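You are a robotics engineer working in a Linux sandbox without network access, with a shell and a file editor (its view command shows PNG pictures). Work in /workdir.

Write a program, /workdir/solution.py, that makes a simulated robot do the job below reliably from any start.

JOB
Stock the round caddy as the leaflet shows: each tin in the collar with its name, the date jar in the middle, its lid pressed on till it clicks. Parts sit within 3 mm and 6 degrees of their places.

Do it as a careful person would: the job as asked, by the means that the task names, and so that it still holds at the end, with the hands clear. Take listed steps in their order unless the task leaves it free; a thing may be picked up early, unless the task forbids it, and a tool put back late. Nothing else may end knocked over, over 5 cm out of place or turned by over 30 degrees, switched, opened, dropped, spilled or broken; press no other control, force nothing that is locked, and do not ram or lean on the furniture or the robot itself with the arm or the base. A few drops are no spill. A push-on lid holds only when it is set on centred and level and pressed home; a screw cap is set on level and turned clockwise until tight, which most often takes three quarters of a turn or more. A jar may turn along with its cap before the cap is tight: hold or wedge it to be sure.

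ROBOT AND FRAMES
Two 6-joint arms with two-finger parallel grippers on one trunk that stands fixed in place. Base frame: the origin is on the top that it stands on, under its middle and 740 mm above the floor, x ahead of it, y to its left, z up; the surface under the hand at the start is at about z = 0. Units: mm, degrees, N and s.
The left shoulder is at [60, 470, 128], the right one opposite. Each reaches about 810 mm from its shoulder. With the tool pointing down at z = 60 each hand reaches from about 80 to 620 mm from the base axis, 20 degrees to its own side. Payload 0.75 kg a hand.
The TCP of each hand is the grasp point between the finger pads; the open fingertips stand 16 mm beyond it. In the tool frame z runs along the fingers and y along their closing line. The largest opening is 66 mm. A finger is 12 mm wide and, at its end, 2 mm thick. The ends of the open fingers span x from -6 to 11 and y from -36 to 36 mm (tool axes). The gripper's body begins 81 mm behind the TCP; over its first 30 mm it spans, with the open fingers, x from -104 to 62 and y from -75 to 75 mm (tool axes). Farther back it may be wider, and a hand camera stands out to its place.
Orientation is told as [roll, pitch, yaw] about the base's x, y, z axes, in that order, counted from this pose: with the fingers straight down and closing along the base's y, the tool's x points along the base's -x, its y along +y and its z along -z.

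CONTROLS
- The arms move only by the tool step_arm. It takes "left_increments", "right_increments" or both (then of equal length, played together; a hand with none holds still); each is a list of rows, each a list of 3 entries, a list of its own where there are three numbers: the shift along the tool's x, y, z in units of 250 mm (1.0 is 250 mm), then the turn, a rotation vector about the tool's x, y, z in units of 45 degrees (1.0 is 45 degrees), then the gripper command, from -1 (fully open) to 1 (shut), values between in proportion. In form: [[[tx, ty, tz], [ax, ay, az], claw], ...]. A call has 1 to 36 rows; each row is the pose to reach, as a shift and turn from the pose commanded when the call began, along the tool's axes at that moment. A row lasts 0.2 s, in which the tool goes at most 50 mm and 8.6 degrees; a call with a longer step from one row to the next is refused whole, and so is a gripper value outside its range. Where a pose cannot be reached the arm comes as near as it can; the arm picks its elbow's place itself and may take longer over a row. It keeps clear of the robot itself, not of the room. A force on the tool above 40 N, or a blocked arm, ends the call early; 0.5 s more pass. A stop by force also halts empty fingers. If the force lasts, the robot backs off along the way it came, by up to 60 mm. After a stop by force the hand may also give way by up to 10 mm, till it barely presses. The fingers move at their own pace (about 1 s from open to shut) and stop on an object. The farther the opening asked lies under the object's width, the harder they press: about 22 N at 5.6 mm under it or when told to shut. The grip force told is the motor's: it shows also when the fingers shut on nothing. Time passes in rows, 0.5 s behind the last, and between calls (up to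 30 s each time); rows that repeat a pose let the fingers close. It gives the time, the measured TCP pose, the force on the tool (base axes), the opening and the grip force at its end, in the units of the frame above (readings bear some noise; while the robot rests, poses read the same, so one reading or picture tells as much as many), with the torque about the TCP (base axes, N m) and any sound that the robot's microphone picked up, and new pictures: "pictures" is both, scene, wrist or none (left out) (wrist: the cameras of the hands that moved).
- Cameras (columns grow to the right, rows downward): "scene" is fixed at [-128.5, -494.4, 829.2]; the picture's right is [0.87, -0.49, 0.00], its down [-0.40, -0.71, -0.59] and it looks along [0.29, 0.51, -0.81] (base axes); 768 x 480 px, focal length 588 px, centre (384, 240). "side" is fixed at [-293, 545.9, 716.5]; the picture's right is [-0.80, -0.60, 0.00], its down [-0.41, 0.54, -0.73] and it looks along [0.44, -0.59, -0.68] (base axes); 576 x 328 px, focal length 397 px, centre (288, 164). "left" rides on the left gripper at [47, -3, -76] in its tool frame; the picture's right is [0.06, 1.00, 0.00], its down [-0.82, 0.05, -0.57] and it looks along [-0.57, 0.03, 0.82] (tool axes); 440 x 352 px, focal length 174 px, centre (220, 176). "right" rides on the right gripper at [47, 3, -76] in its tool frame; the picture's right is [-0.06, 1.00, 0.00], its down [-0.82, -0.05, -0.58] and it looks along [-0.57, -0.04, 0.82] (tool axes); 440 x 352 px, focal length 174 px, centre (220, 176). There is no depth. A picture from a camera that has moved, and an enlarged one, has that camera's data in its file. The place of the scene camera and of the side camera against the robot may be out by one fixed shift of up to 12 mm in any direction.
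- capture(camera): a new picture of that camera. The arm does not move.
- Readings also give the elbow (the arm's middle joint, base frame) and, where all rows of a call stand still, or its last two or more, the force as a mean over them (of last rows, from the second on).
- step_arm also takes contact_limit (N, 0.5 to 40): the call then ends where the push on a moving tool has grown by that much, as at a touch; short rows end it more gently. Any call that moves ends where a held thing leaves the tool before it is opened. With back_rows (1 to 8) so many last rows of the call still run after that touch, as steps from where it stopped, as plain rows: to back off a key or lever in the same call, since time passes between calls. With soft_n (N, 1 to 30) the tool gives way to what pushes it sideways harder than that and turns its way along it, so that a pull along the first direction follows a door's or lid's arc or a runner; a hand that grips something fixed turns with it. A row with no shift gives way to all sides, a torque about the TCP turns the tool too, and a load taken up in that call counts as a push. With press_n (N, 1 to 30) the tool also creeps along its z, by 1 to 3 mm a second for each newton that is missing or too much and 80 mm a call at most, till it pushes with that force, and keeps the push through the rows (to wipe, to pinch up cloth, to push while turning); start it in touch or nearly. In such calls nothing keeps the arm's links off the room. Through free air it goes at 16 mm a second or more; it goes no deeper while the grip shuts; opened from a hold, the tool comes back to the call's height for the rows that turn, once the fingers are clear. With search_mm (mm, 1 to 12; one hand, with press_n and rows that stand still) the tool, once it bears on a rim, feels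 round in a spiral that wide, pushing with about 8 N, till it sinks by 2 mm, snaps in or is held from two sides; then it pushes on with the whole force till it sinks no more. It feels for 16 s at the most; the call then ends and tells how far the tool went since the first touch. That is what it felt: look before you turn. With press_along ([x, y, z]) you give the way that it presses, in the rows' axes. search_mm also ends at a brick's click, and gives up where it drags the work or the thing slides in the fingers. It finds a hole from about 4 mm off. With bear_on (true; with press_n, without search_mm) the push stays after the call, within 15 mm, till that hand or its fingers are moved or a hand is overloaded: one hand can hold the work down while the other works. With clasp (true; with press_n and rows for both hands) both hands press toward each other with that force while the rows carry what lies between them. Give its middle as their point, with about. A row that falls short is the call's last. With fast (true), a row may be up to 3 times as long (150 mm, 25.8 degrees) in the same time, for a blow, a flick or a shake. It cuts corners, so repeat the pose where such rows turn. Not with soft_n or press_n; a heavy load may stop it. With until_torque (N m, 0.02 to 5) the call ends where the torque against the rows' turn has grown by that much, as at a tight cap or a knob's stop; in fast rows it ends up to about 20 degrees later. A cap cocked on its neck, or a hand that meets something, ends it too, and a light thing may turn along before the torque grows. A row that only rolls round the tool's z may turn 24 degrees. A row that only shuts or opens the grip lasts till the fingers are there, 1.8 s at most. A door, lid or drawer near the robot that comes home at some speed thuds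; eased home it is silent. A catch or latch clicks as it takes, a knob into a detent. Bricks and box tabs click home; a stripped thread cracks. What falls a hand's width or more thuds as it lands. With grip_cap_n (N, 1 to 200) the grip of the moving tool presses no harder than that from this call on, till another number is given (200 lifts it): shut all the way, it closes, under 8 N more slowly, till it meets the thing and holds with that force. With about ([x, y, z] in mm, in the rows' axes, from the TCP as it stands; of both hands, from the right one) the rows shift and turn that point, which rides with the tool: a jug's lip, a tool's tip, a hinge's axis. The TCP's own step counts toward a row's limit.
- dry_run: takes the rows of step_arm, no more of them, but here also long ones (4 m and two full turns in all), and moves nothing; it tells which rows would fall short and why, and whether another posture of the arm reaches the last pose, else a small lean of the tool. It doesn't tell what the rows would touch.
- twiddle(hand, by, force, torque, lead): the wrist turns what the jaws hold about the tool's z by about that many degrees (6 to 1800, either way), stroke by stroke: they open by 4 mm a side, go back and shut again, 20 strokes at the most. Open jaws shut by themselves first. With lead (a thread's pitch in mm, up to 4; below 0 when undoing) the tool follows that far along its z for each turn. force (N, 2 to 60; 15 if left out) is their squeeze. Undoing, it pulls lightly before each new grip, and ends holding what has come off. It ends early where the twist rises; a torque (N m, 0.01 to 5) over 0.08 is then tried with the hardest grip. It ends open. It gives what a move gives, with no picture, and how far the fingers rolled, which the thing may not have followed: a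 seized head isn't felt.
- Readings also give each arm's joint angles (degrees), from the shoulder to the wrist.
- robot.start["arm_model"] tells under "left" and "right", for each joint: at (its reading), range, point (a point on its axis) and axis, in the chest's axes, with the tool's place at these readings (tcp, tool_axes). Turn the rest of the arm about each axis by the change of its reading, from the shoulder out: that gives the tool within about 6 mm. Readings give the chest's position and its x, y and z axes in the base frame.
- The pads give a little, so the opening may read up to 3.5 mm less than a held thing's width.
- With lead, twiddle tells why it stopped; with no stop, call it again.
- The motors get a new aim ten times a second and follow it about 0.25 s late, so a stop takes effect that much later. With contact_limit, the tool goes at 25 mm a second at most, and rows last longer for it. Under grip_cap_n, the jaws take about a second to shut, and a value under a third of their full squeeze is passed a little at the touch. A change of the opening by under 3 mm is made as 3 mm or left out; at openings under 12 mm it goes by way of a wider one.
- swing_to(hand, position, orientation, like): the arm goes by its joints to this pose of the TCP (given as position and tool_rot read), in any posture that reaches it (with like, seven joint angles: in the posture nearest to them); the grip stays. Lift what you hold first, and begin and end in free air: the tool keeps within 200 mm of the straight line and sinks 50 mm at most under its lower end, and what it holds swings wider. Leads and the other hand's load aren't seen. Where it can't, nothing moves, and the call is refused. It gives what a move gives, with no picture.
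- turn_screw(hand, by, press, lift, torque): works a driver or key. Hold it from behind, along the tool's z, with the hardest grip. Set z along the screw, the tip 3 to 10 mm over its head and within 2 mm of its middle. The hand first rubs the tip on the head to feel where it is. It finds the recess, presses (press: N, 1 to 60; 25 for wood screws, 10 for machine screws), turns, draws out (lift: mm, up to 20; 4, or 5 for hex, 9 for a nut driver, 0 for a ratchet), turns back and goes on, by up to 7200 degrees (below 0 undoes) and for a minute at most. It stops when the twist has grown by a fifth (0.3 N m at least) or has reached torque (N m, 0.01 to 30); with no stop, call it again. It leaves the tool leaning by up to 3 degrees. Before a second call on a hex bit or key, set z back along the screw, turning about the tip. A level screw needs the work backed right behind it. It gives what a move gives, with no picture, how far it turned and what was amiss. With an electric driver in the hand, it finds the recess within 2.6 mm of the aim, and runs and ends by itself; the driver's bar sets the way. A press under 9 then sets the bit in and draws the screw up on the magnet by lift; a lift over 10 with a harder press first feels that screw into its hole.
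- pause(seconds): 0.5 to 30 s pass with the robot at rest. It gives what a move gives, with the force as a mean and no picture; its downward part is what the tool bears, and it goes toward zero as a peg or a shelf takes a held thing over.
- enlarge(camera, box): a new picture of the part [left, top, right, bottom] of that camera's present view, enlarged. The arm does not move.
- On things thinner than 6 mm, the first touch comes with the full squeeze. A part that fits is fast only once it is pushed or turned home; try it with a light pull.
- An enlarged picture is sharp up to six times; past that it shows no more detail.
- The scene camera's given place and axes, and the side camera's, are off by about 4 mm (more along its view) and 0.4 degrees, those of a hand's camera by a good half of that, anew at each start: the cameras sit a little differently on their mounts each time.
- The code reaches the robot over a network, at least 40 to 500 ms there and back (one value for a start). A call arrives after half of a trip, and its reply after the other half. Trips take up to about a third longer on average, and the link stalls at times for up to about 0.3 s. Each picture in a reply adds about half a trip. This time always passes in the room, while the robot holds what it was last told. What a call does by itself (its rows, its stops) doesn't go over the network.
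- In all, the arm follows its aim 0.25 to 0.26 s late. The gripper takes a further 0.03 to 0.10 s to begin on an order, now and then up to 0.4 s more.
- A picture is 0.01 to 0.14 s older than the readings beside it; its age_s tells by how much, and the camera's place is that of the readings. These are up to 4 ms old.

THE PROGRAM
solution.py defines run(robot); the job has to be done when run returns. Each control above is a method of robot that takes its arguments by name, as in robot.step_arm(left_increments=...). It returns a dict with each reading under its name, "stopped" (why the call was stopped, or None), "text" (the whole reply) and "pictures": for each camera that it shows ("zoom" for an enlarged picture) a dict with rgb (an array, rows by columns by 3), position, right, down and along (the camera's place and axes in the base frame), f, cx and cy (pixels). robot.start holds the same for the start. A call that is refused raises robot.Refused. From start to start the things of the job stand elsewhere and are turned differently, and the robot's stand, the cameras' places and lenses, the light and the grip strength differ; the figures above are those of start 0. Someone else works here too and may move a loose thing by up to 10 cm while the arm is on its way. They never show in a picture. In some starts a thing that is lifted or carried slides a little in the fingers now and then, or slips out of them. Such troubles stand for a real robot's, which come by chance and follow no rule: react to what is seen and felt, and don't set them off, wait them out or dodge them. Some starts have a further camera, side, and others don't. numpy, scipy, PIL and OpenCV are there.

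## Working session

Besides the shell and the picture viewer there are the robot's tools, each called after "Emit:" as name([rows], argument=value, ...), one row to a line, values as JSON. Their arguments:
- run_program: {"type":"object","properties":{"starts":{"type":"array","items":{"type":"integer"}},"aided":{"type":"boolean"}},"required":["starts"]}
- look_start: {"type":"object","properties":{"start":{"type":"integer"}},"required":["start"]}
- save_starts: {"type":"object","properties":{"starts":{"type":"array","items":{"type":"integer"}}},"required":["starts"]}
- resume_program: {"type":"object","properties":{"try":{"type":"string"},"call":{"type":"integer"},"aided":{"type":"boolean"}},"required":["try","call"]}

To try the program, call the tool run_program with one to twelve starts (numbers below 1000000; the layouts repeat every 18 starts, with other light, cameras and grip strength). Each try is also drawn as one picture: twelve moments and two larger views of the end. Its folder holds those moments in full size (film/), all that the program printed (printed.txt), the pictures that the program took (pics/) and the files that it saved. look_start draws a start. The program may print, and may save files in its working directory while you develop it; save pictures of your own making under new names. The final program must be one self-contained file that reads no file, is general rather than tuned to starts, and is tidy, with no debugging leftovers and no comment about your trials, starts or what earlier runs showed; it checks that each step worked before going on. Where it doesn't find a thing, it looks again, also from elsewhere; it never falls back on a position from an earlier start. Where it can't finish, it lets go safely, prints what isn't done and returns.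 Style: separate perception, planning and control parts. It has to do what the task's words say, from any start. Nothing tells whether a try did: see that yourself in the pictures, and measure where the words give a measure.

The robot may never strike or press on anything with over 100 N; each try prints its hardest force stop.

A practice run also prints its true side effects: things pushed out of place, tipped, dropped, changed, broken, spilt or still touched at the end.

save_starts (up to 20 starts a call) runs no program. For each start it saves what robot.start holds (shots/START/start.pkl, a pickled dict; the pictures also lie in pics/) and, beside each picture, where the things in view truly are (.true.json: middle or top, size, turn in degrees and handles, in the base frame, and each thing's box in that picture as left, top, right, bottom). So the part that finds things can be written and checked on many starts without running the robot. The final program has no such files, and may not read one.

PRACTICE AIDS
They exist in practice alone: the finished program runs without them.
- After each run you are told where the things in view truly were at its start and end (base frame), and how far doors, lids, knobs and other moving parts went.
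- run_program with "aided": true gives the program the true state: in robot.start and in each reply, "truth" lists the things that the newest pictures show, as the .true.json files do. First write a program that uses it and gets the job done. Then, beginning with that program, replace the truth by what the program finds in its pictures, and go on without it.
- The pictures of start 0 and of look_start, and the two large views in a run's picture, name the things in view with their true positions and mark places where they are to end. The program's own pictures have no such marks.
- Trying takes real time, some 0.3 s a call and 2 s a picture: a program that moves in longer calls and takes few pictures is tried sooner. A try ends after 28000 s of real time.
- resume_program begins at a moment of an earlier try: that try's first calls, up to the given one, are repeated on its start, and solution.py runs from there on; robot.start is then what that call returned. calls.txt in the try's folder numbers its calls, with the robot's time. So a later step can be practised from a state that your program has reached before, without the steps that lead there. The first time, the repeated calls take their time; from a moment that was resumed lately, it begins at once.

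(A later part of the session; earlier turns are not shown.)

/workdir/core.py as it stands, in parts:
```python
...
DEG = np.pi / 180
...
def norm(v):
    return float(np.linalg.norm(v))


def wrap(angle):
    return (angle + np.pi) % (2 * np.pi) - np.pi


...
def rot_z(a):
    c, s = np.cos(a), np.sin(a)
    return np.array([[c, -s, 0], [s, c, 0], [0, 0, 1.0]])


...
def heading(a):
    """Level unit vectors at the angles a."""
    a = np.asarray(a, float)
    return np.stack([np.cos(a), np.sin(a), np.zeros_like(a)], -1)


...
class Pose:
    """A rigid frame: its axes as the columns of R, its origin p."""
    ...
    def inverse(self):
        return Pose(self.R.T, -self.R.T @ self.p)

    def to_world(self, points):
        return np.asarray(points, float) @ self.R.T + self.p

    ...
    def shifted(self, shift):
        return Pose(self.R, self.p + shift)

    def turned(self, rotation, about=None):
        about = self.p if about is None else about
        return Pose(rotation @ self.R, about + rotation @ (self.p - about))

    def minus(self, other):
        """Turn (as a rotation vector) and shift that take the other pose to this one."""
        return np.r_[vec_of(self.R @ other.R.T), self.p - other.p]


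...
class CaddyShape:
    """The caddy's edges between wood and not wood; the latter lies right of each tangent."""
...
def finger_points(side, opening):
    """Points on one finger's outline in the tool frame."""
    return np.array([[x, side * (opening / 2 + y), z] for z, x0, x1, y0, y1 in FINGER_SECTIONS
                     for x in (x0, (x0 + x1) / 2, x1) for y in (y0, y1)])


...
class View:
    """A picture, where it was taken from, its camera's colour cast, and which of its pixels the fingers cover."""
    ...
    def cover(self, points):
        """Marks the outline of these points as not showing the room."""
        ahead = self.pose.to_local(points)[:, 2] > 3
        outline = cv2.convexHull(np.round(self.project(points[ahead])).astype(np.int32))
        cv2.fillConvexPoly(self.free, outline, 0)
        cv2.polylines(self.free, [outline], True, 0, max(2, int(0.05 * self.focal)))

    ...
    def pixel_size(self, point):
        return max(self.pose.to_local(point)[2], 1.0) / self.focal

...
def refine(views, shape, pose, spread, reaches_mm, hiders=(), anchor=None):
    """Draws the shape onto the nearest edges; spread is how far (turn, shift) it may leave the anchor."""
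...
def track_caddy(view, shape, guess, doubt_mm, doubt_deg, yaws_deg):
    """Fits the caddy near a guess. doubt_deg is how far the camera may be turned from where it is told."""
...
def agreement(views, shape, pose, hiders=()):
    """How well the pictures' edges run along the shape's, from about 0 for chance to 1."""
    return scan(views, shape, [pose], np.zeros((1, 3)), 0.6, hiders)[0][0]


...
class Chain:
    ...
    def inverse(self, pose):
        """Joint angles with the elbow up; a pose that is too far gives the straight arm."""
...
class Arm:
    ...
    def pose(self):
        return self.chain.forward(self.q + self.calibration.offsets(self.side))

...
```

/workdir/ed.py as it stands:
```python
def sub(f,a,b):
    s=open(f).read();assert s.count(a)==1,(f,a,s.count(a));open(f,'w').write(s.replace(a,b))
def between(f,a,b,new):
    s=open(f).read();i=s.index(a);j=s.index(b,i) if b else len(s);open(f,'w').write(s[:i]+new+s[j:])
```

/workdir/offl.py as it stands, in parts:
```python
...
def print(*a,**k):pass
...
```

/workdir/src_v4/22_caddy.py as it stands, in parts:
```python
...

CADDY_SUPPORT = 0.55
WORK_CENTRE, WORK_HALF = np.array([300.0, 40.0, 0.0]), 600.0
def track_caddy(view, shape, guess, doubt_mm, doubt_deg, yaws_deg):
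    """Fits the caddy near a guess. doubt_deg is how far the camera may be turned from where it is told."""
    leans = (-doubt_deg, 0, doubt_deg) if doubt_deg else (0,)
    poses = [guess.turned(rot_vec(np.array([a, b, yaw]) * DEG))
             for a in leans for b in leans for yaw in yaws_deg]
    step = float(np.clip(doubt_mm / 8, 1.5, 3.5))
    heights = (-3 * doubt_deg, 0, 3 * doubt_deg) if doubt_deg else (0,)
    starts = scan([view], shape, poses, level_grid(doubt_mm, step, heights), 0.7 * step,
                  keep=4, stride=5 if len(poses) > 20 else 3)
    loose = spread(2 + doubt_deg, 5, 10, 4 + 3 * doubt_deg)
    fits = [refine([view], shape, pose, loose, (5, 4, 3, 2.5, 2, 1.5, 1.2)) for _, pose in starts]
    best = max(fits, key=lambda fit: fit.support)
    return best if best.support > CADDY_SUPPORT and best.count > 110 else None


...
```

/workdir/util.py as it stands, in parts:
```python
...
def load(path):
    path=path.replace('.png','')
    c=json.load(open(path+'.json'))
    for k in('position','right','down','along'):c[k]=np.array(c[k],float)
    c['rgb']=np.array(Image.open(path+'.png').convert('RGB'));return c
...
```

View /workdir/v/a.png

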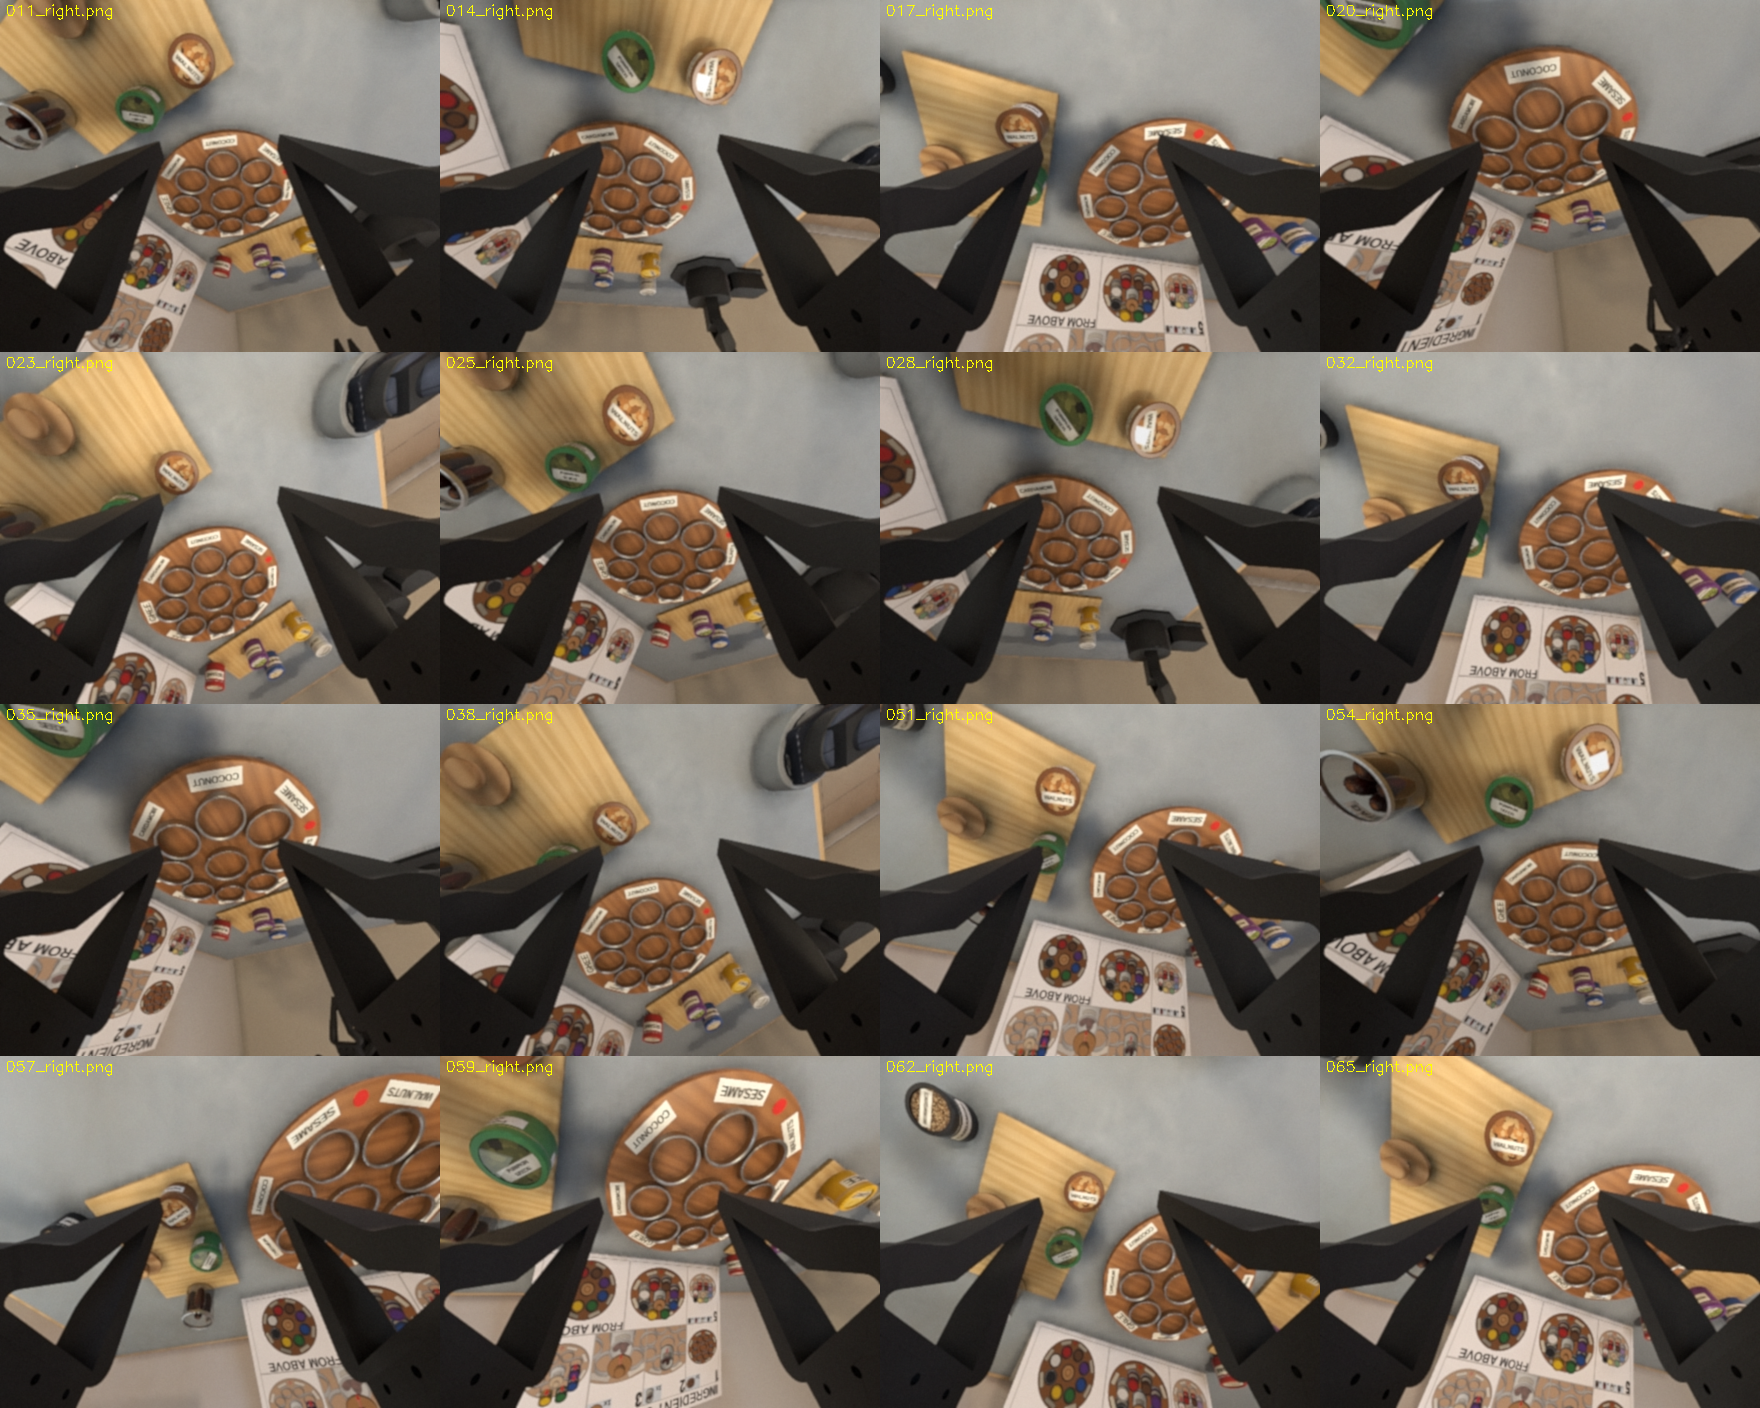

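```bash
cd /workdir; cat runs/028_start66/pics/011_right.json; cat > t_c66.py <<'E'
exec(open('/workdir/core.py').read())
import json,glob,sys
from PIL import Image
def pic(f):
    j=json.load(open(f[:-3]+'json'));j['rgb']=np.array(Image.open(f).convert('RGB'));return j
CADDY_SUPPORT=0.0
cad=Pose(rot_z(-2*DEG),(352,160,0))
for f in sorted(glob.glob('runs/028_start66/pics/*_right.png'))[1:17]:
    p=pic(f);v=View(p)
    mount=Pose(np.array([[-0.06,1,0],[-.82,-.05,-.58],[-.57,-.04,.82]]).T,(47,3,-76))
    tool=v.pose@mount.inverse()
    for s in(-1,1):v.cover(tool.to_world(finger_points(s,66)))
    fit=track_caddy(v,CaddyShape(),cad,40,5,range(-9,10,3))
    print(f[-13:],fit and ('%.2f'%fit.support,fit.count,fit.pose.minus(cad).round(2),'px %.2f'%v.pixel_size(cad.p)))
E
python3 t_c66.py
```

```text
{"position": [249.4, -63.6, 273.0], "right": [-0.874, 0.4859, -0.0006], "down": [0.3929, 0.7075, 0.5874], "along": [0.2859, 0.5132, -0.8092], "f": 174.5, "cx": 220.0, "cy": 176.0, "age_s": 0.039}011_right.png ('0.46', 748, array([-0.04, -0.04,  0.04,  3.17, -6.46, -6.13]), 'px 2.09')
014_right.png ('0.51', 544, array([-0.04, -0.05,  0.04,  2.41, -8.7 , -8.76]), 'px 1.92')
017_right.png ('0.54', 478, array([-0.04, -0.05,  0.04,  3.58, -2.  , -4.86]), 'px 1.82')
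020_right.png ('0.55', 667, array([-0.04, -0.05,  0.05,  2.38, -5.59, -7.38]), 'px 1.64')
023_right.png ('0.49', 788, array([-0.03, -0.03,  0.04,  0.63, -4.46, -8.52]), 'px 2.02')
025_right.png ('0.47', 743, array([-0.03, -0.04,  0.04,  2.19, -4.86, -6.83]), 'px 1.96')
028_right.png ('0.50', 541, array([-0.04, -0.04,  0.04,  1.94, -8.03, -9.28]), 'px 1.91')
032_right.png ('0.53', 478, array([-0.04, -0.04,  0.04,  3.21, -2.44, -3.98]), 'px 1.83')
035_right.png ('0.55', 654, array([-0.04, -0.05,  0.05,  2.12, -5.35, -8.31]), 'px 1.62')
038_right.png ('0.48', 781, array([-0.03, -0.04,  0.04,  0.72, -4.64, -8.44]), 'px 2.02')
051_right.png ('0.56', 454, array([-0.04, -0.04,  0.04,  2.92, -5.41, -7.02]), 'px 1.92')
054_right.png ('0.48', 666, array([-0.04, -0.03,  0.04,  0.43, -8.46, -9.45]), 'px 1.91')
057_right.png ('0.71', 357, array([-0.03, -0.04,  0.04,  2.62, -1.76, -4.06]), 'px 1.47')
059_right.png ('0.61', 673, array([-0.04, -0.05,  0.05,  1.45, -5.66, -7.81]), 'px 1.53')
062_right.png ('0.54', 379, array([-0.04, -0.03,  0.04, -0.65, -5.47, -7.47]), 'px 1.86')
065_right.png ('0.58', 387, array([-0.04, -0.04,  0.04,  0.97, -5.05, -7.23]), 'px 1.76')
```

```bash
cd /workdir; cat par.sh; cat > t_c67.py <<'E'
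exec(open('/workdir/core.py').read())
import json,glob,sys,pickle
from PIL import Image
def pic(f):
    j=json.load(open(f[:-3]+'json'));j['rgb']=np.array(Image.open(f).convert('RGB'));return j
CADDY_SUPPORT=0.0
rng=np.random.default_rng(0)
C={66:(352,160,-2),67:(300,115,5),68:(343,160,6),69:(309,-69,1),70:(255,50,0),71:(316,-3,-1)}
mounts={'right':Pose(np.array([[-0.06,1,0],[-.82,-.05,-.58],[-.57,-.04,.82]]).T,(47,3,-76)),'left':Pose(np.array([[0.06,1,0],[-.82,.05,-.57],[-.57,.03,.82]]).T,(47,-3,-76))}
for s,(x,y,a) in list(C.items())[int(sys.argv[1])::2]:
  cad=Pose(rot_z(a*DEG),(x,y,0))
  for side in mounts:
   for f in sorted(glob.glob(f'runs/028_start{s}/pics/*_{side}.png'))[1:4]:
    p=pic(f);v=View(p);tool=v.pose@mounts[side].inverse()
    for k in(-1,1):v.cover(tool.to_world(finger_points(k,66)))
    def t(g,*a):
        fit=track_caddy(v,CaddyShape(),g,*a)
        return '%.2f/%.2f/%d'%(fit.support,agreement([v],CaddyShape(),fit.pose),fit.count)+('*' if norm((fit.pose.p-cad.p)[:2])<20 and abs(wrap(8*(fit.pose.yaw-cad.yaw)))<8*8*DEG else ' ') if fit else '-'
    print(s,f[-13:],t(cad,40,5,range(-9,10,3)),'|',t(cad.turned(rot_z(22.5*DEG)),16,0,(-3,0,3)),*[t(cad.shifted(d*heading(rng.uniform(0,7))),16,0,range(0,45,5)) for d in (35,63,63,82,130)],t(cad.shifted([230,0,0]),60,0,range(0,45,5)),flush=True)
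E
(python3 t_c67.py 0 > /tmp/a0 & python3 t_c67.py 1 > /tmp/a1; wait); cat /tmp/a0 /tmp/a1
```

```text
export OMP_NUM_THREADS=1 OPENBLAS_NUM_THREADS=1; s=$1; shift; (python3 $s 0 $@ > /tmp/a0 2>&1 & python3 $s 1 $@ > /tmp/a1 2>&1; wait); sort -n /tmp/a0 /tmp/a1
66 011_right.png 0.46/0.45/748* | 0.17/0.06/727  0.27/0.13/735* 0.16/0.05/715  0.17/0.04/704  0.16/0.06/727  0.21/0.09/452  0.19/0.06/181 
66 014_right.png 0.51/0.45/544* | 0.18/0.04/579  0.20/0.08/451  0.16/0.06/632  0.17/0.06/576  0.14/0.05/666  0.20/0.09/129  0.14/0.04/162 
66 017_right.png 0.54/0.49/478* | 0.19/0.05/466  0.21/0.11/568  0.17/0.05/597  0.16/0.05/592  0.17/0.04/519  0.16/0.09/677  0.16/0.05/773 
66 /091_left.png 0.85/0.67/714* | 0.24/0.12/719  0.32/0.21/711* 0.20/0.09/603  0.24/0.13/719  0.18/0.09/681  0.20/0.12/652  0.16/0.06/343 
66 /094_left.png 0.86/0.69/698* | 0.25/0.14/702  0.28/0.17/702  0.13/0.04/661  0.23/0.13/688  0.19/0.09/665  0.18/0.09/543  0.18/0.03/312 
66 /096_left.png 0.86/0.70/701* | 0.26/0.14/707  0.19/0.08/691  0.22/0.11/611  0.22/0.12/609  0.16/0.05/522  0.22/0.10/456  0.13/0.04/161 
68 010_right.png 0.70/0.53/727* | 0.21/0.10/731  0.18/0.06/682  0.20/0.04/627  0.22/0.08/799  0.18/0.07/633  0.15/0.08/663  -
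68 013_right.png 0.71/0.51/525* | 0.20/0.07/499  0.35/0.19/532* 0.17/0.04/662  0.16/0.04/361  0.18/0.07/290  0.15/0.04/768  0.12/0.01/120 
68 016_right.png 0.71/0.51/509* | 0.22/0.08/515  0.20/0.06/578  0.21/0.10/425  0.14/0.05/603  0.18/0.07/392  0.11/0.06/406  0.18/0.05/767 
68 /051_left.png 0.83/0.68/722* | 0.26/0.13/754  0.19/0.08/727  0.22/0.13/682  0.14/0.02/649  0.17/0.08/681  0.19/0.08/683  0.17/0.05/182 
68 /054_left.png 0.85/0.68/733* | 0.26/0.11/715  0.20/0.08/699  0.23/0.13/675  0.18/0.06/651  0.18/0.08/626  0.20/0.12/473  0.19/0.05/724 
68 /057_left.png 0.83/0.68/698* | 0.25/0.12/705  0.19/0.09/695  0.21/0.13/649  0.24/0.12/695  0.18/0.10/565  0.18/0.10/579  0.20/0.04/172 
70 010_right.png 0.84/0.67/740* | 0.27/0.13/723  0.21/0.10/731  0.24/0.08/690  0.19/0.06/688  0.17/0.07/709  0.23/0.08/461  -
70 013_right.png 0.84/0.67/704* | 0.27/0.15/705  0.21/0.10/705  0.20/0.07/666  0.19/0.08/717  0.17/0.04/572  0.25/0.09/465  0.17/0.07/311 
70 016_right.png 0.86/0.68/725* | 0.26/0.14/698  0.20/0.09/707  0.22/0.10/668  0.19/0.10/676  0.17/0.06/682  0.25/0.16/556  0.22/0.07/398 
70 /051_left.png 0.85/0.67/732* | 0.26/0.14/713  0.21/0.09/706  0.18/0.04/621  0.22/0.13/703  0.15/0.05/624  0.19/0.10/586  -
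70 /054_left.png 0.86/0.68/739* | 0.26/0.12/702  0.20/0.08/692  0.13/0.03/662  0.23/0.13/674  0.18/0.07/620  0.22/0.12/435  0.19/0.07/726 
70 /057_left.png 0.85/0.70/720* | 0.27/0.14/706  0.22/0.08/693  0.19/0.06/674  0.20/0.09/682  0.21/0.10/606  0.26/0.12/579  0.15/0.07/247 
67 009_right.png 0.70/0.57/688* | 0.22/0.08/691  0.18/0.06/702  0.19/0.04/708  0.22/0.08/639  0.22/0.08/639  0.21/0.12/457  0.25/0.05/149 
67 012_right.png 0.72/0.57/658* | 0.23/0.07/651  0.24/0.12/564  0.23/0.13/659  0.19/0.07/699  0.16/0.07/640  0.22/0.08/331  0.20/0.05/254 
67 015_right.png 0.74/0.60/609* | 0.24/0.11/623  0.22/0.08/638  0.20/0.07/679  0.21/0.08/654  0.20/0.07/678  0.20/0.10/568  0.19/0.05/785 
67 /050_left.png 0.76/0.66/731* | 0.25/0.12/718  0.22/0.11/728  0.17/0.05/680  0.24/0.14/666  0.18/0.09/676  0.16/0.08/595  -
67 /053_left.png 0.79/0.68/726* | 0.25/0.14/706  0.24/0.11/728* 0.25/0.13/637  0.24/0.13/664  0.20/0.09/632  0.22/0.12/481  0.23/0.06/585 
67 /056_left.png 0.79/0.69/716* | 0.27/0.15/713  0.20/0.09/690  0.22/0.12/650  0.20/0.08/693  0.18/0.03/668  0.19/0.06/722  0.18/0.03/195 
69 009_right.png 0.84/0.67/710* | 0.27/0.13/720  0.21/0.10/727  0.20/0.08/713  0.19/0.07/671  0.15/0.04/702  0.24/0.13/483  0.30/0.08/119 
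69 012_right.png 0.83/0.69/702* | 0.27/0.14/710  0.44/0.50/703* 0.15/0.05/637  0.24/0.13/700  0.17/0.06/686  0.21/0.09/456  0.20/0.04/275 
69 015_right.png 0.83/0.67/710* | 0.27/0.14/696  0.23/0.10/680  0.24/0.13/665  0.15/0.05/631  0.24/0.13/666  0.25/0.13/531  0.22/0.06/676 
69 /051_left.png 0.74/0.63/708* | 0.24/0.11/697  0.50/0.57/701* 0.18/0.10/741  0.21/0.09/651  0.21/0.13/690  0.18/0.06/564  0.23/0.07/188 
69 /054_left.png 0.75/0.63/655* | 0.24/0.12/674  0.27/0.14/654* 0.22/0.14/687  0.20/0.08/662  0.17/0.05/638  0.25/0.15/561  0.18/0.06/765 
69 /057_left.png 0.75/0.64/685* | 0.24/0.12/667  0.18/0.09/697  0.21/0.09/624  0.19/0.06/625  0.16/0.07/685  0.19/0.09/628  0.20/0.05/241 
71 009_right.png 0.83/0.66/711* | 0.27/0.12/721  0.22/0.08/691  0.22/0.07/648  0.22/0.08/675  0.19/0.08/667  0.21/0.07/397  0.21/0.05/203 
71 012_right.png 0.84/0.68/687* | 0.29/0.14/695  0.22/0.10/705  0.21/0.08/648  0.23/0.11/718  0.19/0.06/536  0.18/0.06/550  0.20/0.05/296 
71 015_right.png 0.84/0.68/723* | 0.28/0.15/703  0.21/0.09/695  0.20/0.07/662  0.20/0.09/640  0.18/0.05/669  0.30/0.17/504  0.19/0.05/785 
71 /053_left.png 0.84/0.67/752  | 0.21/0.09/754  0.19/0.08/749  0.18/0.06/656  0.23/0.12/697  0.17/0.05/657  0.18/0.10/610  0.24/0.06/130 
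71 /056_left.png 0.85/0.68/721* | 0.19/0.09/701  0.21/0.09/697  0.15/0.07/629  0.18/0.09/626  0.18/0.04/659  0.30/0.20/426  0.22/0.07/694 
71 /059_left.png 0.84/0.68/693* | 0.20/0.08/664  0.18/0.05/646  0.19/0.05/644  0.20/0.09/701  0.22/0.11/658  0.20/0.05/645  0.15/0.05/253 
```

```bash
cd /workdir; python3 - <<'E'
from ed import *
sub('src/22_caddy.py','CADDY_SUPPORT = 0.55','CADDY_SUPPORT = 0.42')
sub('src/22_caddy.py','''    best = max(fits, key=lambda fit: fit.support)
''','''    best = refine([view], shape, max(fits, key=lambda fit: fit.support).pose, loose, (4, 3, 2, 1.5, 1.2))
''')
E
./build.sh; ./par.sh t_c67.py | cut -c1-150 | head -40; grep -n -B12 -A3 "robot's body" runs/027_start18/log.txt | cut -c1-260 | head -90
```

```text
192-        in hand 0.55 [21.8 -0.3  8.2] [-88.6  -0.2]
193-      route 33 328,-156,61 298,-169,61 269,-182,61 238,-191,67 206,-189,67 174,-181,67 143,-171,67 116,-153,67 90,-135,61 61,-121,61 41,-112,54
194-          straight [  41.4 -112.6   41.3] err [0.9 0.5 0.3] [ 0.  -0.1  0.2] F [1.9, -1.4, -1.8]
195-          straight [  41.4 -112.6   31.3] err [-0.   1.5  3. ] [ 0.5  0.1 -0. ] F [-0.1, -3.6, -1.6]
196-   lowered [-0.   1.5  1. ]
197-          straight [  41.8 -110.8   76.7] err [ 0.6 -0.5  0. ] [ 0.1 -0.   0.1] F [-0.4, -4.4, -2.4]
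198-  plan pumpkin seed right 21.0 tilt -40 (array([ 340., -130.,    0.]), array([0., 0., 1.])) from [  63. -110.   25.] 90
199-      shot 63 right t=548 [ -39.9 -124.    78.3] open 65.8 true ([42.0, -105.0, 25.0], -91.0, 90)
200-        confirmed pumpkin seed [ 65.9 -99.7  25.7] 90 0.70 2.0
201-          straight [  -5.6 -105.7   53.9] err [-1.2 -0.6 -0.1] [-0.  -0.1  0.1] F [3.6, -3.8, -1.1]
202-      shot 64 right t=552 [  -6.9 -106.3   53.9] open 65.8 true ([42.0, -105.0, 25.0], -91.0, 90)
203-        confirmed pumpkin seed [ 65.6 -99.4  25.3] 89 0.72 2.1
204:      TEXT 204 ["right hand out of reach, approached as far as the arm can: row 5 (row 5: the arm would meet the robot's body; short by 6.0 mm and 0.0 degrees)"]
205-Looking again: the right arm did not finish its move (out of reach).
206-== call 204 recover
207-          straight [ -28.  -110.    70.6] err [ 2.4  0.1 -0.7] [ 0.2  0.1 -0.1] F [0.1, -0.6, -2.3]
208:      TEXT 207 ["right hand out of reach, approached as far as the arm can: row 11 (row 11: the arm would meet the robot's body; short by 10.0 mm and 5.0 degrees)"]
209-      MISS [169.1  25.3  88.5]
210-Looking again: the right arm did not finish its move (out of reach).
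211-== call 207 recover
212:      TEXT 208 ["right hand out of reach, approached as far as the arm can: row 1 (row 1: the arm would meet the robot's body; short by 15.0 mm and 2.0 degrees)"]
213:      TEXT 210 ["right hand out of reach, approached as far as the arm can: row 2 (row 2: the arm would meet the robot's body; short by 9.0 mm and 0.0 degrees)"]
214-      MISS [169.2  26.4  83.4]
215-Looking again: the right arm did not finish its move (out of reach).
216-== call 210 recover
217:      TEXT 211 ["right hand out of reach, approached as far as the arm can: row 1 (row 1: the arm would meet the robot's body; short by 16.0 mm and 3.0 degrees)"]
218:      TEXT 213 ["right hand out of reach, approached as far as the arm can: row 2 (row 2: the arm would meet the robot's body; short by 15.0 mm and 0.0 degrees)"]
219-      MISS [168.6  28.2  79.6]
220-Looking again: the right arm did not finish its move (out of reach).
221-== call 213 recover
222:      TEXT 214 ["right hand out of reach, approached as far as the arm can: row 1 (row 1: the arm would meet the robot's body; short by 16.0 mm and 3.0 degrees)"]
223:      TEXT 216 ["right hand out of reach, approached as far as the arm can: row 2 (row 2: the arm would meet the robot's body; short by 7.0 mm and 0.0 degrees)"]
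224-      MISS [168.1  29.6  76.4]
225-Looking again: the right arm did not finish its move (out of reach).
226-== call 216 recover
227:      TEXT 217 ["right hand out of reach, approached as far as the arm can: row 1 (row 1: the arm would meet the robot's body; short by 17.0 mm and 3.0 degrees)"]
228:      TEXT 219 ["right hand out of reach, approached as far as the arm can: row 2 (row 2: the arm would meet the robot's body; short by 9.0 mm and 0.0 degrees)"]
229-      MISS [167.8  31.   73.3]
230-Looking again: the right arm did not finish its move (out of reach).
231-GAVE UP pumpkin seed trying again does not help
232-== call 219 recover
233:      TEXT 220 ["right hand out of reach, approached as far as the arm can: row 1 (row 1: the arm would meet the robot's body; short by 16.0 mm and 3.0 degrees)"]
234:      TEXT 222 ["right hand out of reach, approached as far as the arm can: row 2 (row 2: the arm would meet the robot's body; short by 11.0 mm and 0.0 degrees)"]
235-      MISS [ 260.3 -432.3   92.1]
236-Looking again: the right arm did not finish its move (out of reach).
237-== call 222 recover
238:      TEXT 223 ["right hand out of reach, approached as far as the arm can: row 1 (row 1: the arm would meet the robot's body; short by 16.0 mm and 3.0 degrees)"]
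239:      TEXT 225 ["right hand out of reach, approached as far as the arm can: row 2 (row 2: the arm would meet the robot's body; short by 18.0 mm and 0.0 degrees)"]
240-      MISS [ 260.1 -430.7   89.4]
241-Looking again: the right arm did not finish its move (out of reach).
242-== call 225 recover
243:      TEXT 226 ["right hand out of reach, approached as far as the arm can: row 1 (row 1: the arm would meet the robot's body; short by 16.0 mm and 3.0 degrees)"]
244:      TEXT 228 ["right hand out of reach, approached as far as the arm can: row 2 (row 2: the arm would meet the robot's body; short by 17.0 mm and 0.0 degrees)"]
245-      MISS [ 260.  -430.2   85.1]
246-Looking again: the right arm did not finish its move (out of reach).
247-== call 228 recover
248:      TEXT 229 ["right hand out of reach, approached as far as the arm can: row 1 (row 1: the arm would meet the robot's body; short by 16.0 mm and 3.0 degrees)"]
249-Looking again: the right arm did not finish its move (refused: it found no way there; nothing moved).
250-== call 230 recover
251:      TEXT 231 ["right hand out of reach, approached as far as the arm can: row 1 (row 1: the arm would meet the robot's body; short by 16.0 mm and 3.0 degrees)"]
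252-Looking again: the right arm did not finish its move (refused: it found no way there; nothing moved).
253-== call 232 recover
254:      TEXT 233 ["right hand out of reach, approached as far as the arm can: row 1 (row 1: the arm would meet the robot's body; short by 16.0 mm and 3.0 degrees)"]
255-Looking again: the right arm did not finish its move (refused: it found no way there; nothing moved).
256-== call 234 recover
257:      TEXT 235 ["right hand out of reach, approached as far as the arm can: row 1 (row 1: the arm would meet the robot's body; short by 15.0 mm and 2.0 degrees)"]
258-Looking again: the right arm did not finish its move (refused: it found no way there; nothing moved).
259-== call 236 recover
260:      TEXT 237 ["right hand out of reach, approached as far as the arm can: row 1 (row 1: the arm would meet the robot's body; short by 16.0 mm and 3.0 degrees)"]
261-Looking again: the right arm did not finish its move (refused: it found no way there; nothing moved).
262-STUCK trying again does not help
263-== call 238 recover
264:      TEXT 239 ["right hand out of reach, approached as far as the arm can: row 1 (row 1: the arm would meet the robot's body; short by 16.0 mm and 3.0 degrees)"]
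265-Looking again: the right arm did not finish its move (refused: it found no way there; nothing moved).
266-== call 240 recover
267:      TEXT 241 ["right hand out of reach, approached as far as the arm can: row 1 (row 1: the arm would meet the robot's body; short by 16.0 mm and 3.0 degrees)"]
268-Looking again: the right arm did not finish its move (refused: it found no way there; nothing moved).
269-== call 242 recover
270:      TEXT 243 ["right hand out of reach, approached as far as the arm can: row 1 (row 1: the arm would meet the robot's body; short by 16.0 mm and 3.0 degrees)"]
271-Looking again: the right arm did not finish its move (refused: it found no way there; nothing moved).
272-== call 244 recover
273:      TEXT 245 ["right hand out of reach, approached as far as the arm can: row 1 (row 1: the arm would meet the robot's body; short by 16.0 mm and 3.0 degrees)"]
274-Looking again: the right arm did not finish its move (refused: it found no way there; nothing moved).
275-== call 246 recover
276:      TEXT 247 ["right hand out of reach, approached as far as the arm can: row 1 (row 1: the arm would meet the robot's body; short by 16.0 mm and 3.0 degrees)"]
277-Looking again: the right arm did not finish its move (refused: it found no way there; nothing moved).
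278-== call 248 recover
279:      TEXT 249 ["right hand out of reach, approached as far as the arm can: row 1 (row 1: the arm would meet the robot's body; short by 16.0 mm and 3.0 degrees)"]
280-Looking again: the right arm did not finish its move (refused: it found no way there; nothing moved).
281-== call 250 recoverbash: ./par.sh: Permission denied
```

```bash
cd /workdir; grep -h "robot's body\|found no way" runs/*/log.txt | cut -c1-250 | sed 's/TEXT [0-9]*//' | sort | uniq -c | sort -rn | head -20; grep -l "robot's body" runs/*/log.txt
```

```text
     17        ["right hand out of reach, approached as far as the arm can: row 1 (row 1: the arm would meet the robot's body; short by 16.0 mm and 3.0 degrees)"]
     13 Looking again: the right arm did not finish its move (refused: it found no way there; nothing moved).
      6 base left hand would fall short: row 36 (row 36: the arm would meet the robot's body; short by 4.0 mm and 0.0 degrees; no clear posture reaches the last pose from he
      6 base left hand would fall short: row 27, 28, 29, 30, 31, 32, 33, 34, 35, 36 (row 27: the arm would meet the robot's body; short by 6.0 mm and 0.0 degrees; no clear p
      6 base left hand would fall short: row 27, 28, 29, 30, 31, 32, 33, 34, 35, 36 (row 27: the arm would meet the robot's body; short by 4.0 mm and 0.0 degrees; no clear p
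      6 base left hand would fall short: row 26, 27, 28, 29, 30, 31, 32, 33, 34, 35, 36 (row 26: the arm would meet the robot's body; short by 4.0 mm and 0.0 degrees; no cle
      6 base left hand would fall short: row 25, 26, 27, 28, 29, 30, 31, 32, 33, 34, 35, 36 (row 25: the arm would meet the robot's body; short by 4.0 mm and 0.0 degrees; no
      5 base left hand would fall short: row 30, 31, 32, 33, 34, 35, 36 (row 30: the arm would meet the robot's body; short by 9.0 mm and 0.0 degrees; no clear posture reach
      5 base left hand would fall short: row 30, 31, 32, 33, 34, 35, 36 (row 30: the arm would meet the robot's body; short by 7.0 mm and 0.0 degrees; no clear posture reach
      5 base left hand would fall short: row 30, 31, 32, 33, 34, 35, 36 (row 30: the arm would meet the robot's body; short by 5.0 mm and 0.0 degrees; no clear posture reach
      5 base left hand would fall short: row 29, 30, 31, 32, 33, 34, 35, 36 (row 29: the arm would meet the robot's body; short by 8.0 mm and 0.0 degrees; no clear posture r
      5 base left hand would fall short: row 28, 29, 30, 31, 32, 33, 34, 35, 36 (row 28: the arm would meet the robot's body; short by 6.0 mm and 0.0 degrees; no clear postu
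      5 base left hand would fall short: row 28, 29, 30, 31, 32, 33, 34, 35, 36 (row 28: the arm would meet the robot's body; short by 4.0 mm and 0.0 degrees; no clear postu
      4 base left hand would fall short: row 36 (row 36: the arm would meet the robot's body; short by 6.0 mm and 0.0 degrees; no clear posture reaches the last pose from he
      4 base left hand would fall short: row 35, 36 (row 35: the arm would meet the robot's body; short by 4.0 mm and 0.0 degrees; no clear posture reaches the last pose fro
      4 base left hand would fall short: row 31, 32, 33, 34, 35, 36 (row 31: the arm would meet the robot's body; short by 6.0 mm and 0.0 degrees; no clear posture reaches t
      4 base left hand would fall short: row 30, 31, 32, 33, 34, 35, 36 (row 30: the arm would meet the robot's body; short by 8.0 mm and 0.0 degrees; no clear posture reach
      4 base left hand would fall short: row 30, 31, 32, 33, 34, 35, 36 (row 30: the arm would meet the robot's body; short by 6.0 mm and 0.0 degrees; no clear posture reach
      4 base left hand would fall short: row 29, 30, 31, 32, 33, 34, 35, 36 (row 29: the arm would meet the robot's body; short by 6.0 mm and 0.0 degrees; no clear posture r
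      4 base left hand would fall short: row 29, 30, 31, 32, 33, 34, 35, 36 (row 29: the arm would meet the robot's body; short by 5.0 mm and 0.0 degrees; no clear posture r
runs/012_start18/log.txt
runs/012_start19/log.txt
runs/012_start20/log.txt
runs/021_start41/log.txt
runs/024_start29/log.txt
runs/027_start18/log.txt
```

```bash
cd /workdir; bash par.sh t_c67.py | cut -c1-150 | head -40; grep -h -B3 "robot's body" runs/021_start41/log.txt runs/024_start29/log.txt | cut -c1-220 | head -30; python3 -c "
import cv2,numpy as np
a=cv2.imread('runs/028_start71/pics/000_scene.png');b=cv2.imread('runs/028_start71/pics/000_side.png')
b=cv2.resize(b,None,fx=480/328,fy=480/328);cv2.imwrite('v/a.png',np.hstack([a,b]))"; cat runs/028_start71/pics/000_scene.json runs/028_start71/pics/000_side.json
```

```text
66 /091_left.png 0.84/0.67/714* | 0.24/0.12/719  0.84/0.67/714* 0.20/0.09/604  0.24/0.13/719  0.19/0.09/682  0.20/0.12/654  0.16/0.07/346 
66 /094_left.png 0.86/0.69/698* | 0.26/0.14/700  0.33/0.23/701* 0.14/0.05/659  0.23/0.13/689  0.18/0.09/667  0.18/0.09/540  0.18/0.04/310 
66 /096_left.png 0.86/0.70/701* | 0.26/0.14/706  0.19/0.09/693  0.22/0.12/609  0.22/0.12/609  0.16/0.04/523  0.23/0.10/458  0.13/0.05/162 
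66 011_right.png 0.46/0.46/749* | 0.18/0.07/727  0.27/0.13/736* 0.16/0.04/717  0.18/0.04/697  0.16/0.06/725  0.21/0.08/453  0.20/0.05/189 
66 014_right.png 0.50/0.45/545* | 0.19/0.05/576  0.20/0.08/451  0.17/0.06/632  0.17/0.06/574  0.14/0.06/665  0.21/0.09/128  0.14/0.04/162 
66 017_right.png 0.53/0.49/478* | 0.20/0.05/467  0.21/0.10/571  0.17/0.05/604  0.16/0.06/588  0.16/0.04/518  0.16/0.09/678  0.16/0.05/775 
67 /050_left.png 0.75/0.66/731* | 0.25/0.13/723  0.23/0.12/725  0.17/0.05/680  0.24/0.14/667  0.18/0.09/674  0.16/0.09/599  -
67 /053_left.png 0.79/0.68/726* | 0.25/0.14/706  0.24/0.11/728* 0.25/0.13/637  0.24/0.13/665  0.21/0.09/632  0.22/0.12/482  0.22/0.06/584 
67 /056_left.png 0.79/0.69/716* | 0.26/0.14/712  0.21/0.09/692  0.22/0.12/653  0.21/0.08/693  0.18/0.03/668  0.19/0.06/725  0.19/0.03/194 
67 009_right.png 0.70/0.57/688* | 0.22/0.08/690  0.19/0.06/700  0.18/0.04/707  0.22/0.08/636  0.22/0.08/636  0.22/0.12/456  0.24/0.05/150 
67 012_right.png 0.72/0.57/658* | 0.23/0.08/652  0.24/0.12/563  0.24/0.13/657  0.18/0.08/698  0.17/0.07/638  0.22/0.08/333  0.19/0.05/252 
67 015_right.png 0.74/0.61/609* | 0.25/0.11/624  0.22/0.09/640  0.21/0.08/674  0.21/0.08/652  0.21/0.08/674  0.20/0.10/573  0.19/0.05/787 
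68 /051_left.png 0.83/0.68/722* | 0.26/0.13/754  0.19/0.08/727  0.22/0.13/682  0.14/0.02/649  0.16/0.08/681  0.20/0.08/680  0.16/0.04/180 
68 /054_left.png 0.85/0.68/733* | 0.25/0.11/715  0.20/0.08/696  0.23/0.13/676  0.18/0.06/652  0.18/0.08/626  0.20/0.13/471  0.20/0.05/726 
68 /057_left.png 0.83/0.68/698* | 0.25/0.12/705  0.19/0.09/695  0.21/0.12/649  0.24/0.12/696  0.19/0.11/566  0.18/0.10/578  0.19/0.04/172 
68 010_right.png 0.69/0.52/727* | 0.22/0.10/728  0.19/0.06/682  0.21/0.04/627  0.22/0.08/798  0.18/0.07/631  0.16/0.09/664  -
68 013_right.png 0.71/0.51/525* | 0.20/0.08/505  0.69/0.51/527* 0.17/0.04/663  0.17/0.05/358  0.17/0.07/292  0.15/0.04/772  0.11/0.01/120 
68 016_right.png 0.71/0.51/509* | 0.25/0.09/512  0.19/0.05/579  0.23/0.10/429  0.15/0.06/608  0.18/0.07/390  0.12/0.06/400  0.19/0.05/773 
69 /051_left.png 0.74/0.63/708* | 0.24/0.12/698  0.74/0.63/708* 0.18/0.10/741  0.22/0.09/652  0.21/0.13/690  0.18/0.06/564  0.24/0.07/182 
69 /054_left.png 0.75/0.63/655* | 0.24/0.12/676  0.66/0.63/655* 0.22/0.14/688  0.20/0.08/659  0.18/0.05/637  0.25/0.15/562  0.18/0.06/762 
69 /057_left.png 0.75/0.64/685* | 0.24/0.12/666  0.19/0.09/698  0.20/0.09/627  0.20/0.06/619  0.15/0.07/686  0.19/0.09/628  0.20/0.05/242 
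69 009_right.png 0.84/0.67/710* | 0.27/0.14/724  0.21/0.10/724  0.20/0.08/712  0.19/0.07/670  0.15/0.05/702  0.23/0.13/483  0.31/0.08/116 
69 012_right.png 0.83/0.69/702* | 0.27/0.14/709  0.83/0.69/702* 0.15/0.05/636  0.24/0.13/700  0.18/0.06/683  0.20/0.09/456  0.19/0.04/271 
69 015_right.png 0.83/0.67/710* | 0.27/0.14/696  0.23/0.10/680  0.24/0.13/665  0.16/0.05/631  0.24/0.13/664  0.25/0.13/531  0.23/0.06/678 
70 /051_left.png 0.85/0.67/732* | 0.27/0.15/712  0.21/0.09/708  0.18/0.04/622  0.23/0.13/702  0.15/0.05/626  0.20/0.10/585  -
70 /054_left.png 0.86/0.68/739* | 0.26/0.12/702  0.20/0.08/691  0.13/0.03/662  0.22/0.13/674  0.19/0.06/620  0.23/0.12/435  0.19/0.07/725 
70 /057_left.png 0.85/0.70/720* | 0.27/0.14/707  0.23/0.08/694  0.20/0.06/675  0.20/0.09/683  0.21/0.10/607  0.26/0.11/580  0.17/0.07/245 
70 010_right.png 0.84/0.67/740* | 0.27/0.14/723  0.21/0.10/732  0.24/0.08/689  0.20/0.06/686  0.17/0.06/710  0.23/0.08/460  -
70 013_right.png 0.84/0.67/704* | 0.28/0.15/705  0.21/0.10/704  0.20/0.06/667  0.20/0.08/718  0.17/0.04/570  0.25/0.10/465  0.19/0.07/310 
70 016_right.png 0.86/0.68/725* | 0.26/0.14/697  0.19/0.09/708  0.22/0.10/664  0.19/0.10/676  0.17/0.07/682  0.25/0.16/556  0.22/0.07/402 
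71 /053_left.png 0.84/0.67/752  | 0.22/0.08/758  0.19/0.08/749  0.19/0.06/657  0.23/0.12/697  0.17/0.05/658  0.17/0.10/608  0.26/0.06/128 
71 /056_left.png 0.85/0.68/721* | 0.19/0.09/701  0.21/0.08/697  0.15/0.07/630  0.19/0.10/629  0.18/0.04/659  0.31/0.21/428  0.22/0.07/693 
71 /059_left.png 0.84/0.68/693* | 0.20/0.07/664  0.17/0.05/647  0.20/0.06/646  0.20/0.09/702  0.22/0.12/660  0.21/0.07/649  0.16/0.06/251 
71 009_right.png 0.83/0.66/711* | 0.27/0.12/722  0.22/0.08/694  0.22/0.07/645  0.22/0.08/676  0.18/0.08/667  0.20/0.07/398  0.22/0.06/201 
71 012_right.png 0.84/0.67/687* | 0.29/0.14/694  0.22/0.10/705  0.21/0.08/648  0.24/0.11/718  0.19/0.06/538  0.18/0.05/549  0.21/0.04/298 
71 015_right.png 0.84/0.68/723* | 0.28/0.15/703  0.21/0.09/695  0.21/0.08/662  0.20/0.09/641  0.18/0.05/667  0.30/0.17/504  0.19/0.05/785 
          straight [202.4 371.   74.6] err [ 0.8 -0.1  0.8] [ 0.1 -0.  -0.2] F [7.9, -7.0, 2.6]
      shot 93 left t=764 [203.  371.   75.2] open 65.5 true ([202.0, 374.0, 27.0], -33.0, 12)
        confirmed coconut [218.1 372.6   5.6] 12
      TEXT 326 ["left hand out of reach, approached as far as the arm can: row 5 (row 5: the arm would meet the robot's body; short by 3.0 mm and 0.0 degrees)"]
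--
      TEXT 185 ['stops so far: 3, the hardest at 40 N']
      shot 59 right t=522 [ 148.9 -327.6   68.2] open 66.1 true ([141.0, -327.0, 23.0], -122.0, 0)
        confirmed cardamom [ 147.9 -328.4   -1.5] 0 0.64
      TEXT 186 ["right hand out of reach, approached as far as the arm can: row 7 (row 7: the arm would meet the robot's body; short by 7.0 mm and 0.0 degrees)", 'stops so far: 3, the hardest at 40 N']
--
      TEXT 206 ['stops so far: 3, the hardest at 40 N']
      TEXT 207 ['stops so far: 3, the hardest at 40 N']
          straight [207.7 342.3  93.4] err [-0.2  1.6 -1.6] [ 0.3 -0.  -0.1] F [-1.9, 0.4, -6.6]
      TEXT 208 ["left hand out of reach, approached as far as the arm can: row 11 (row 11: the arm would meet the robot's body; short by 2.0 mm and 5.0 degrees)", 'stops so far: 3, the hardest at 40 N']
{"position": [-247.9, -557.1, 612.4], "right": [0.7944, -0.6074, 0.0], "down": [-0.3486, -0.4559, -0.8189], "along": [0.4974, 0.6505, -0.5739], "f": 546.6, "cx": 384.0, "cy": 240.0, "age_s": 0.04}{"position": [64.6, -46.7, 1020.0], "right": [0.4715, -0.8819, 0.0], "down": [-0.8595, -0.4595, -0.2241], "along": [0.1976, 0.1056, -0.9746], "f": 365.7, "cx": 288.0, "cy": 164.0, "age_s": 0.04}
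```

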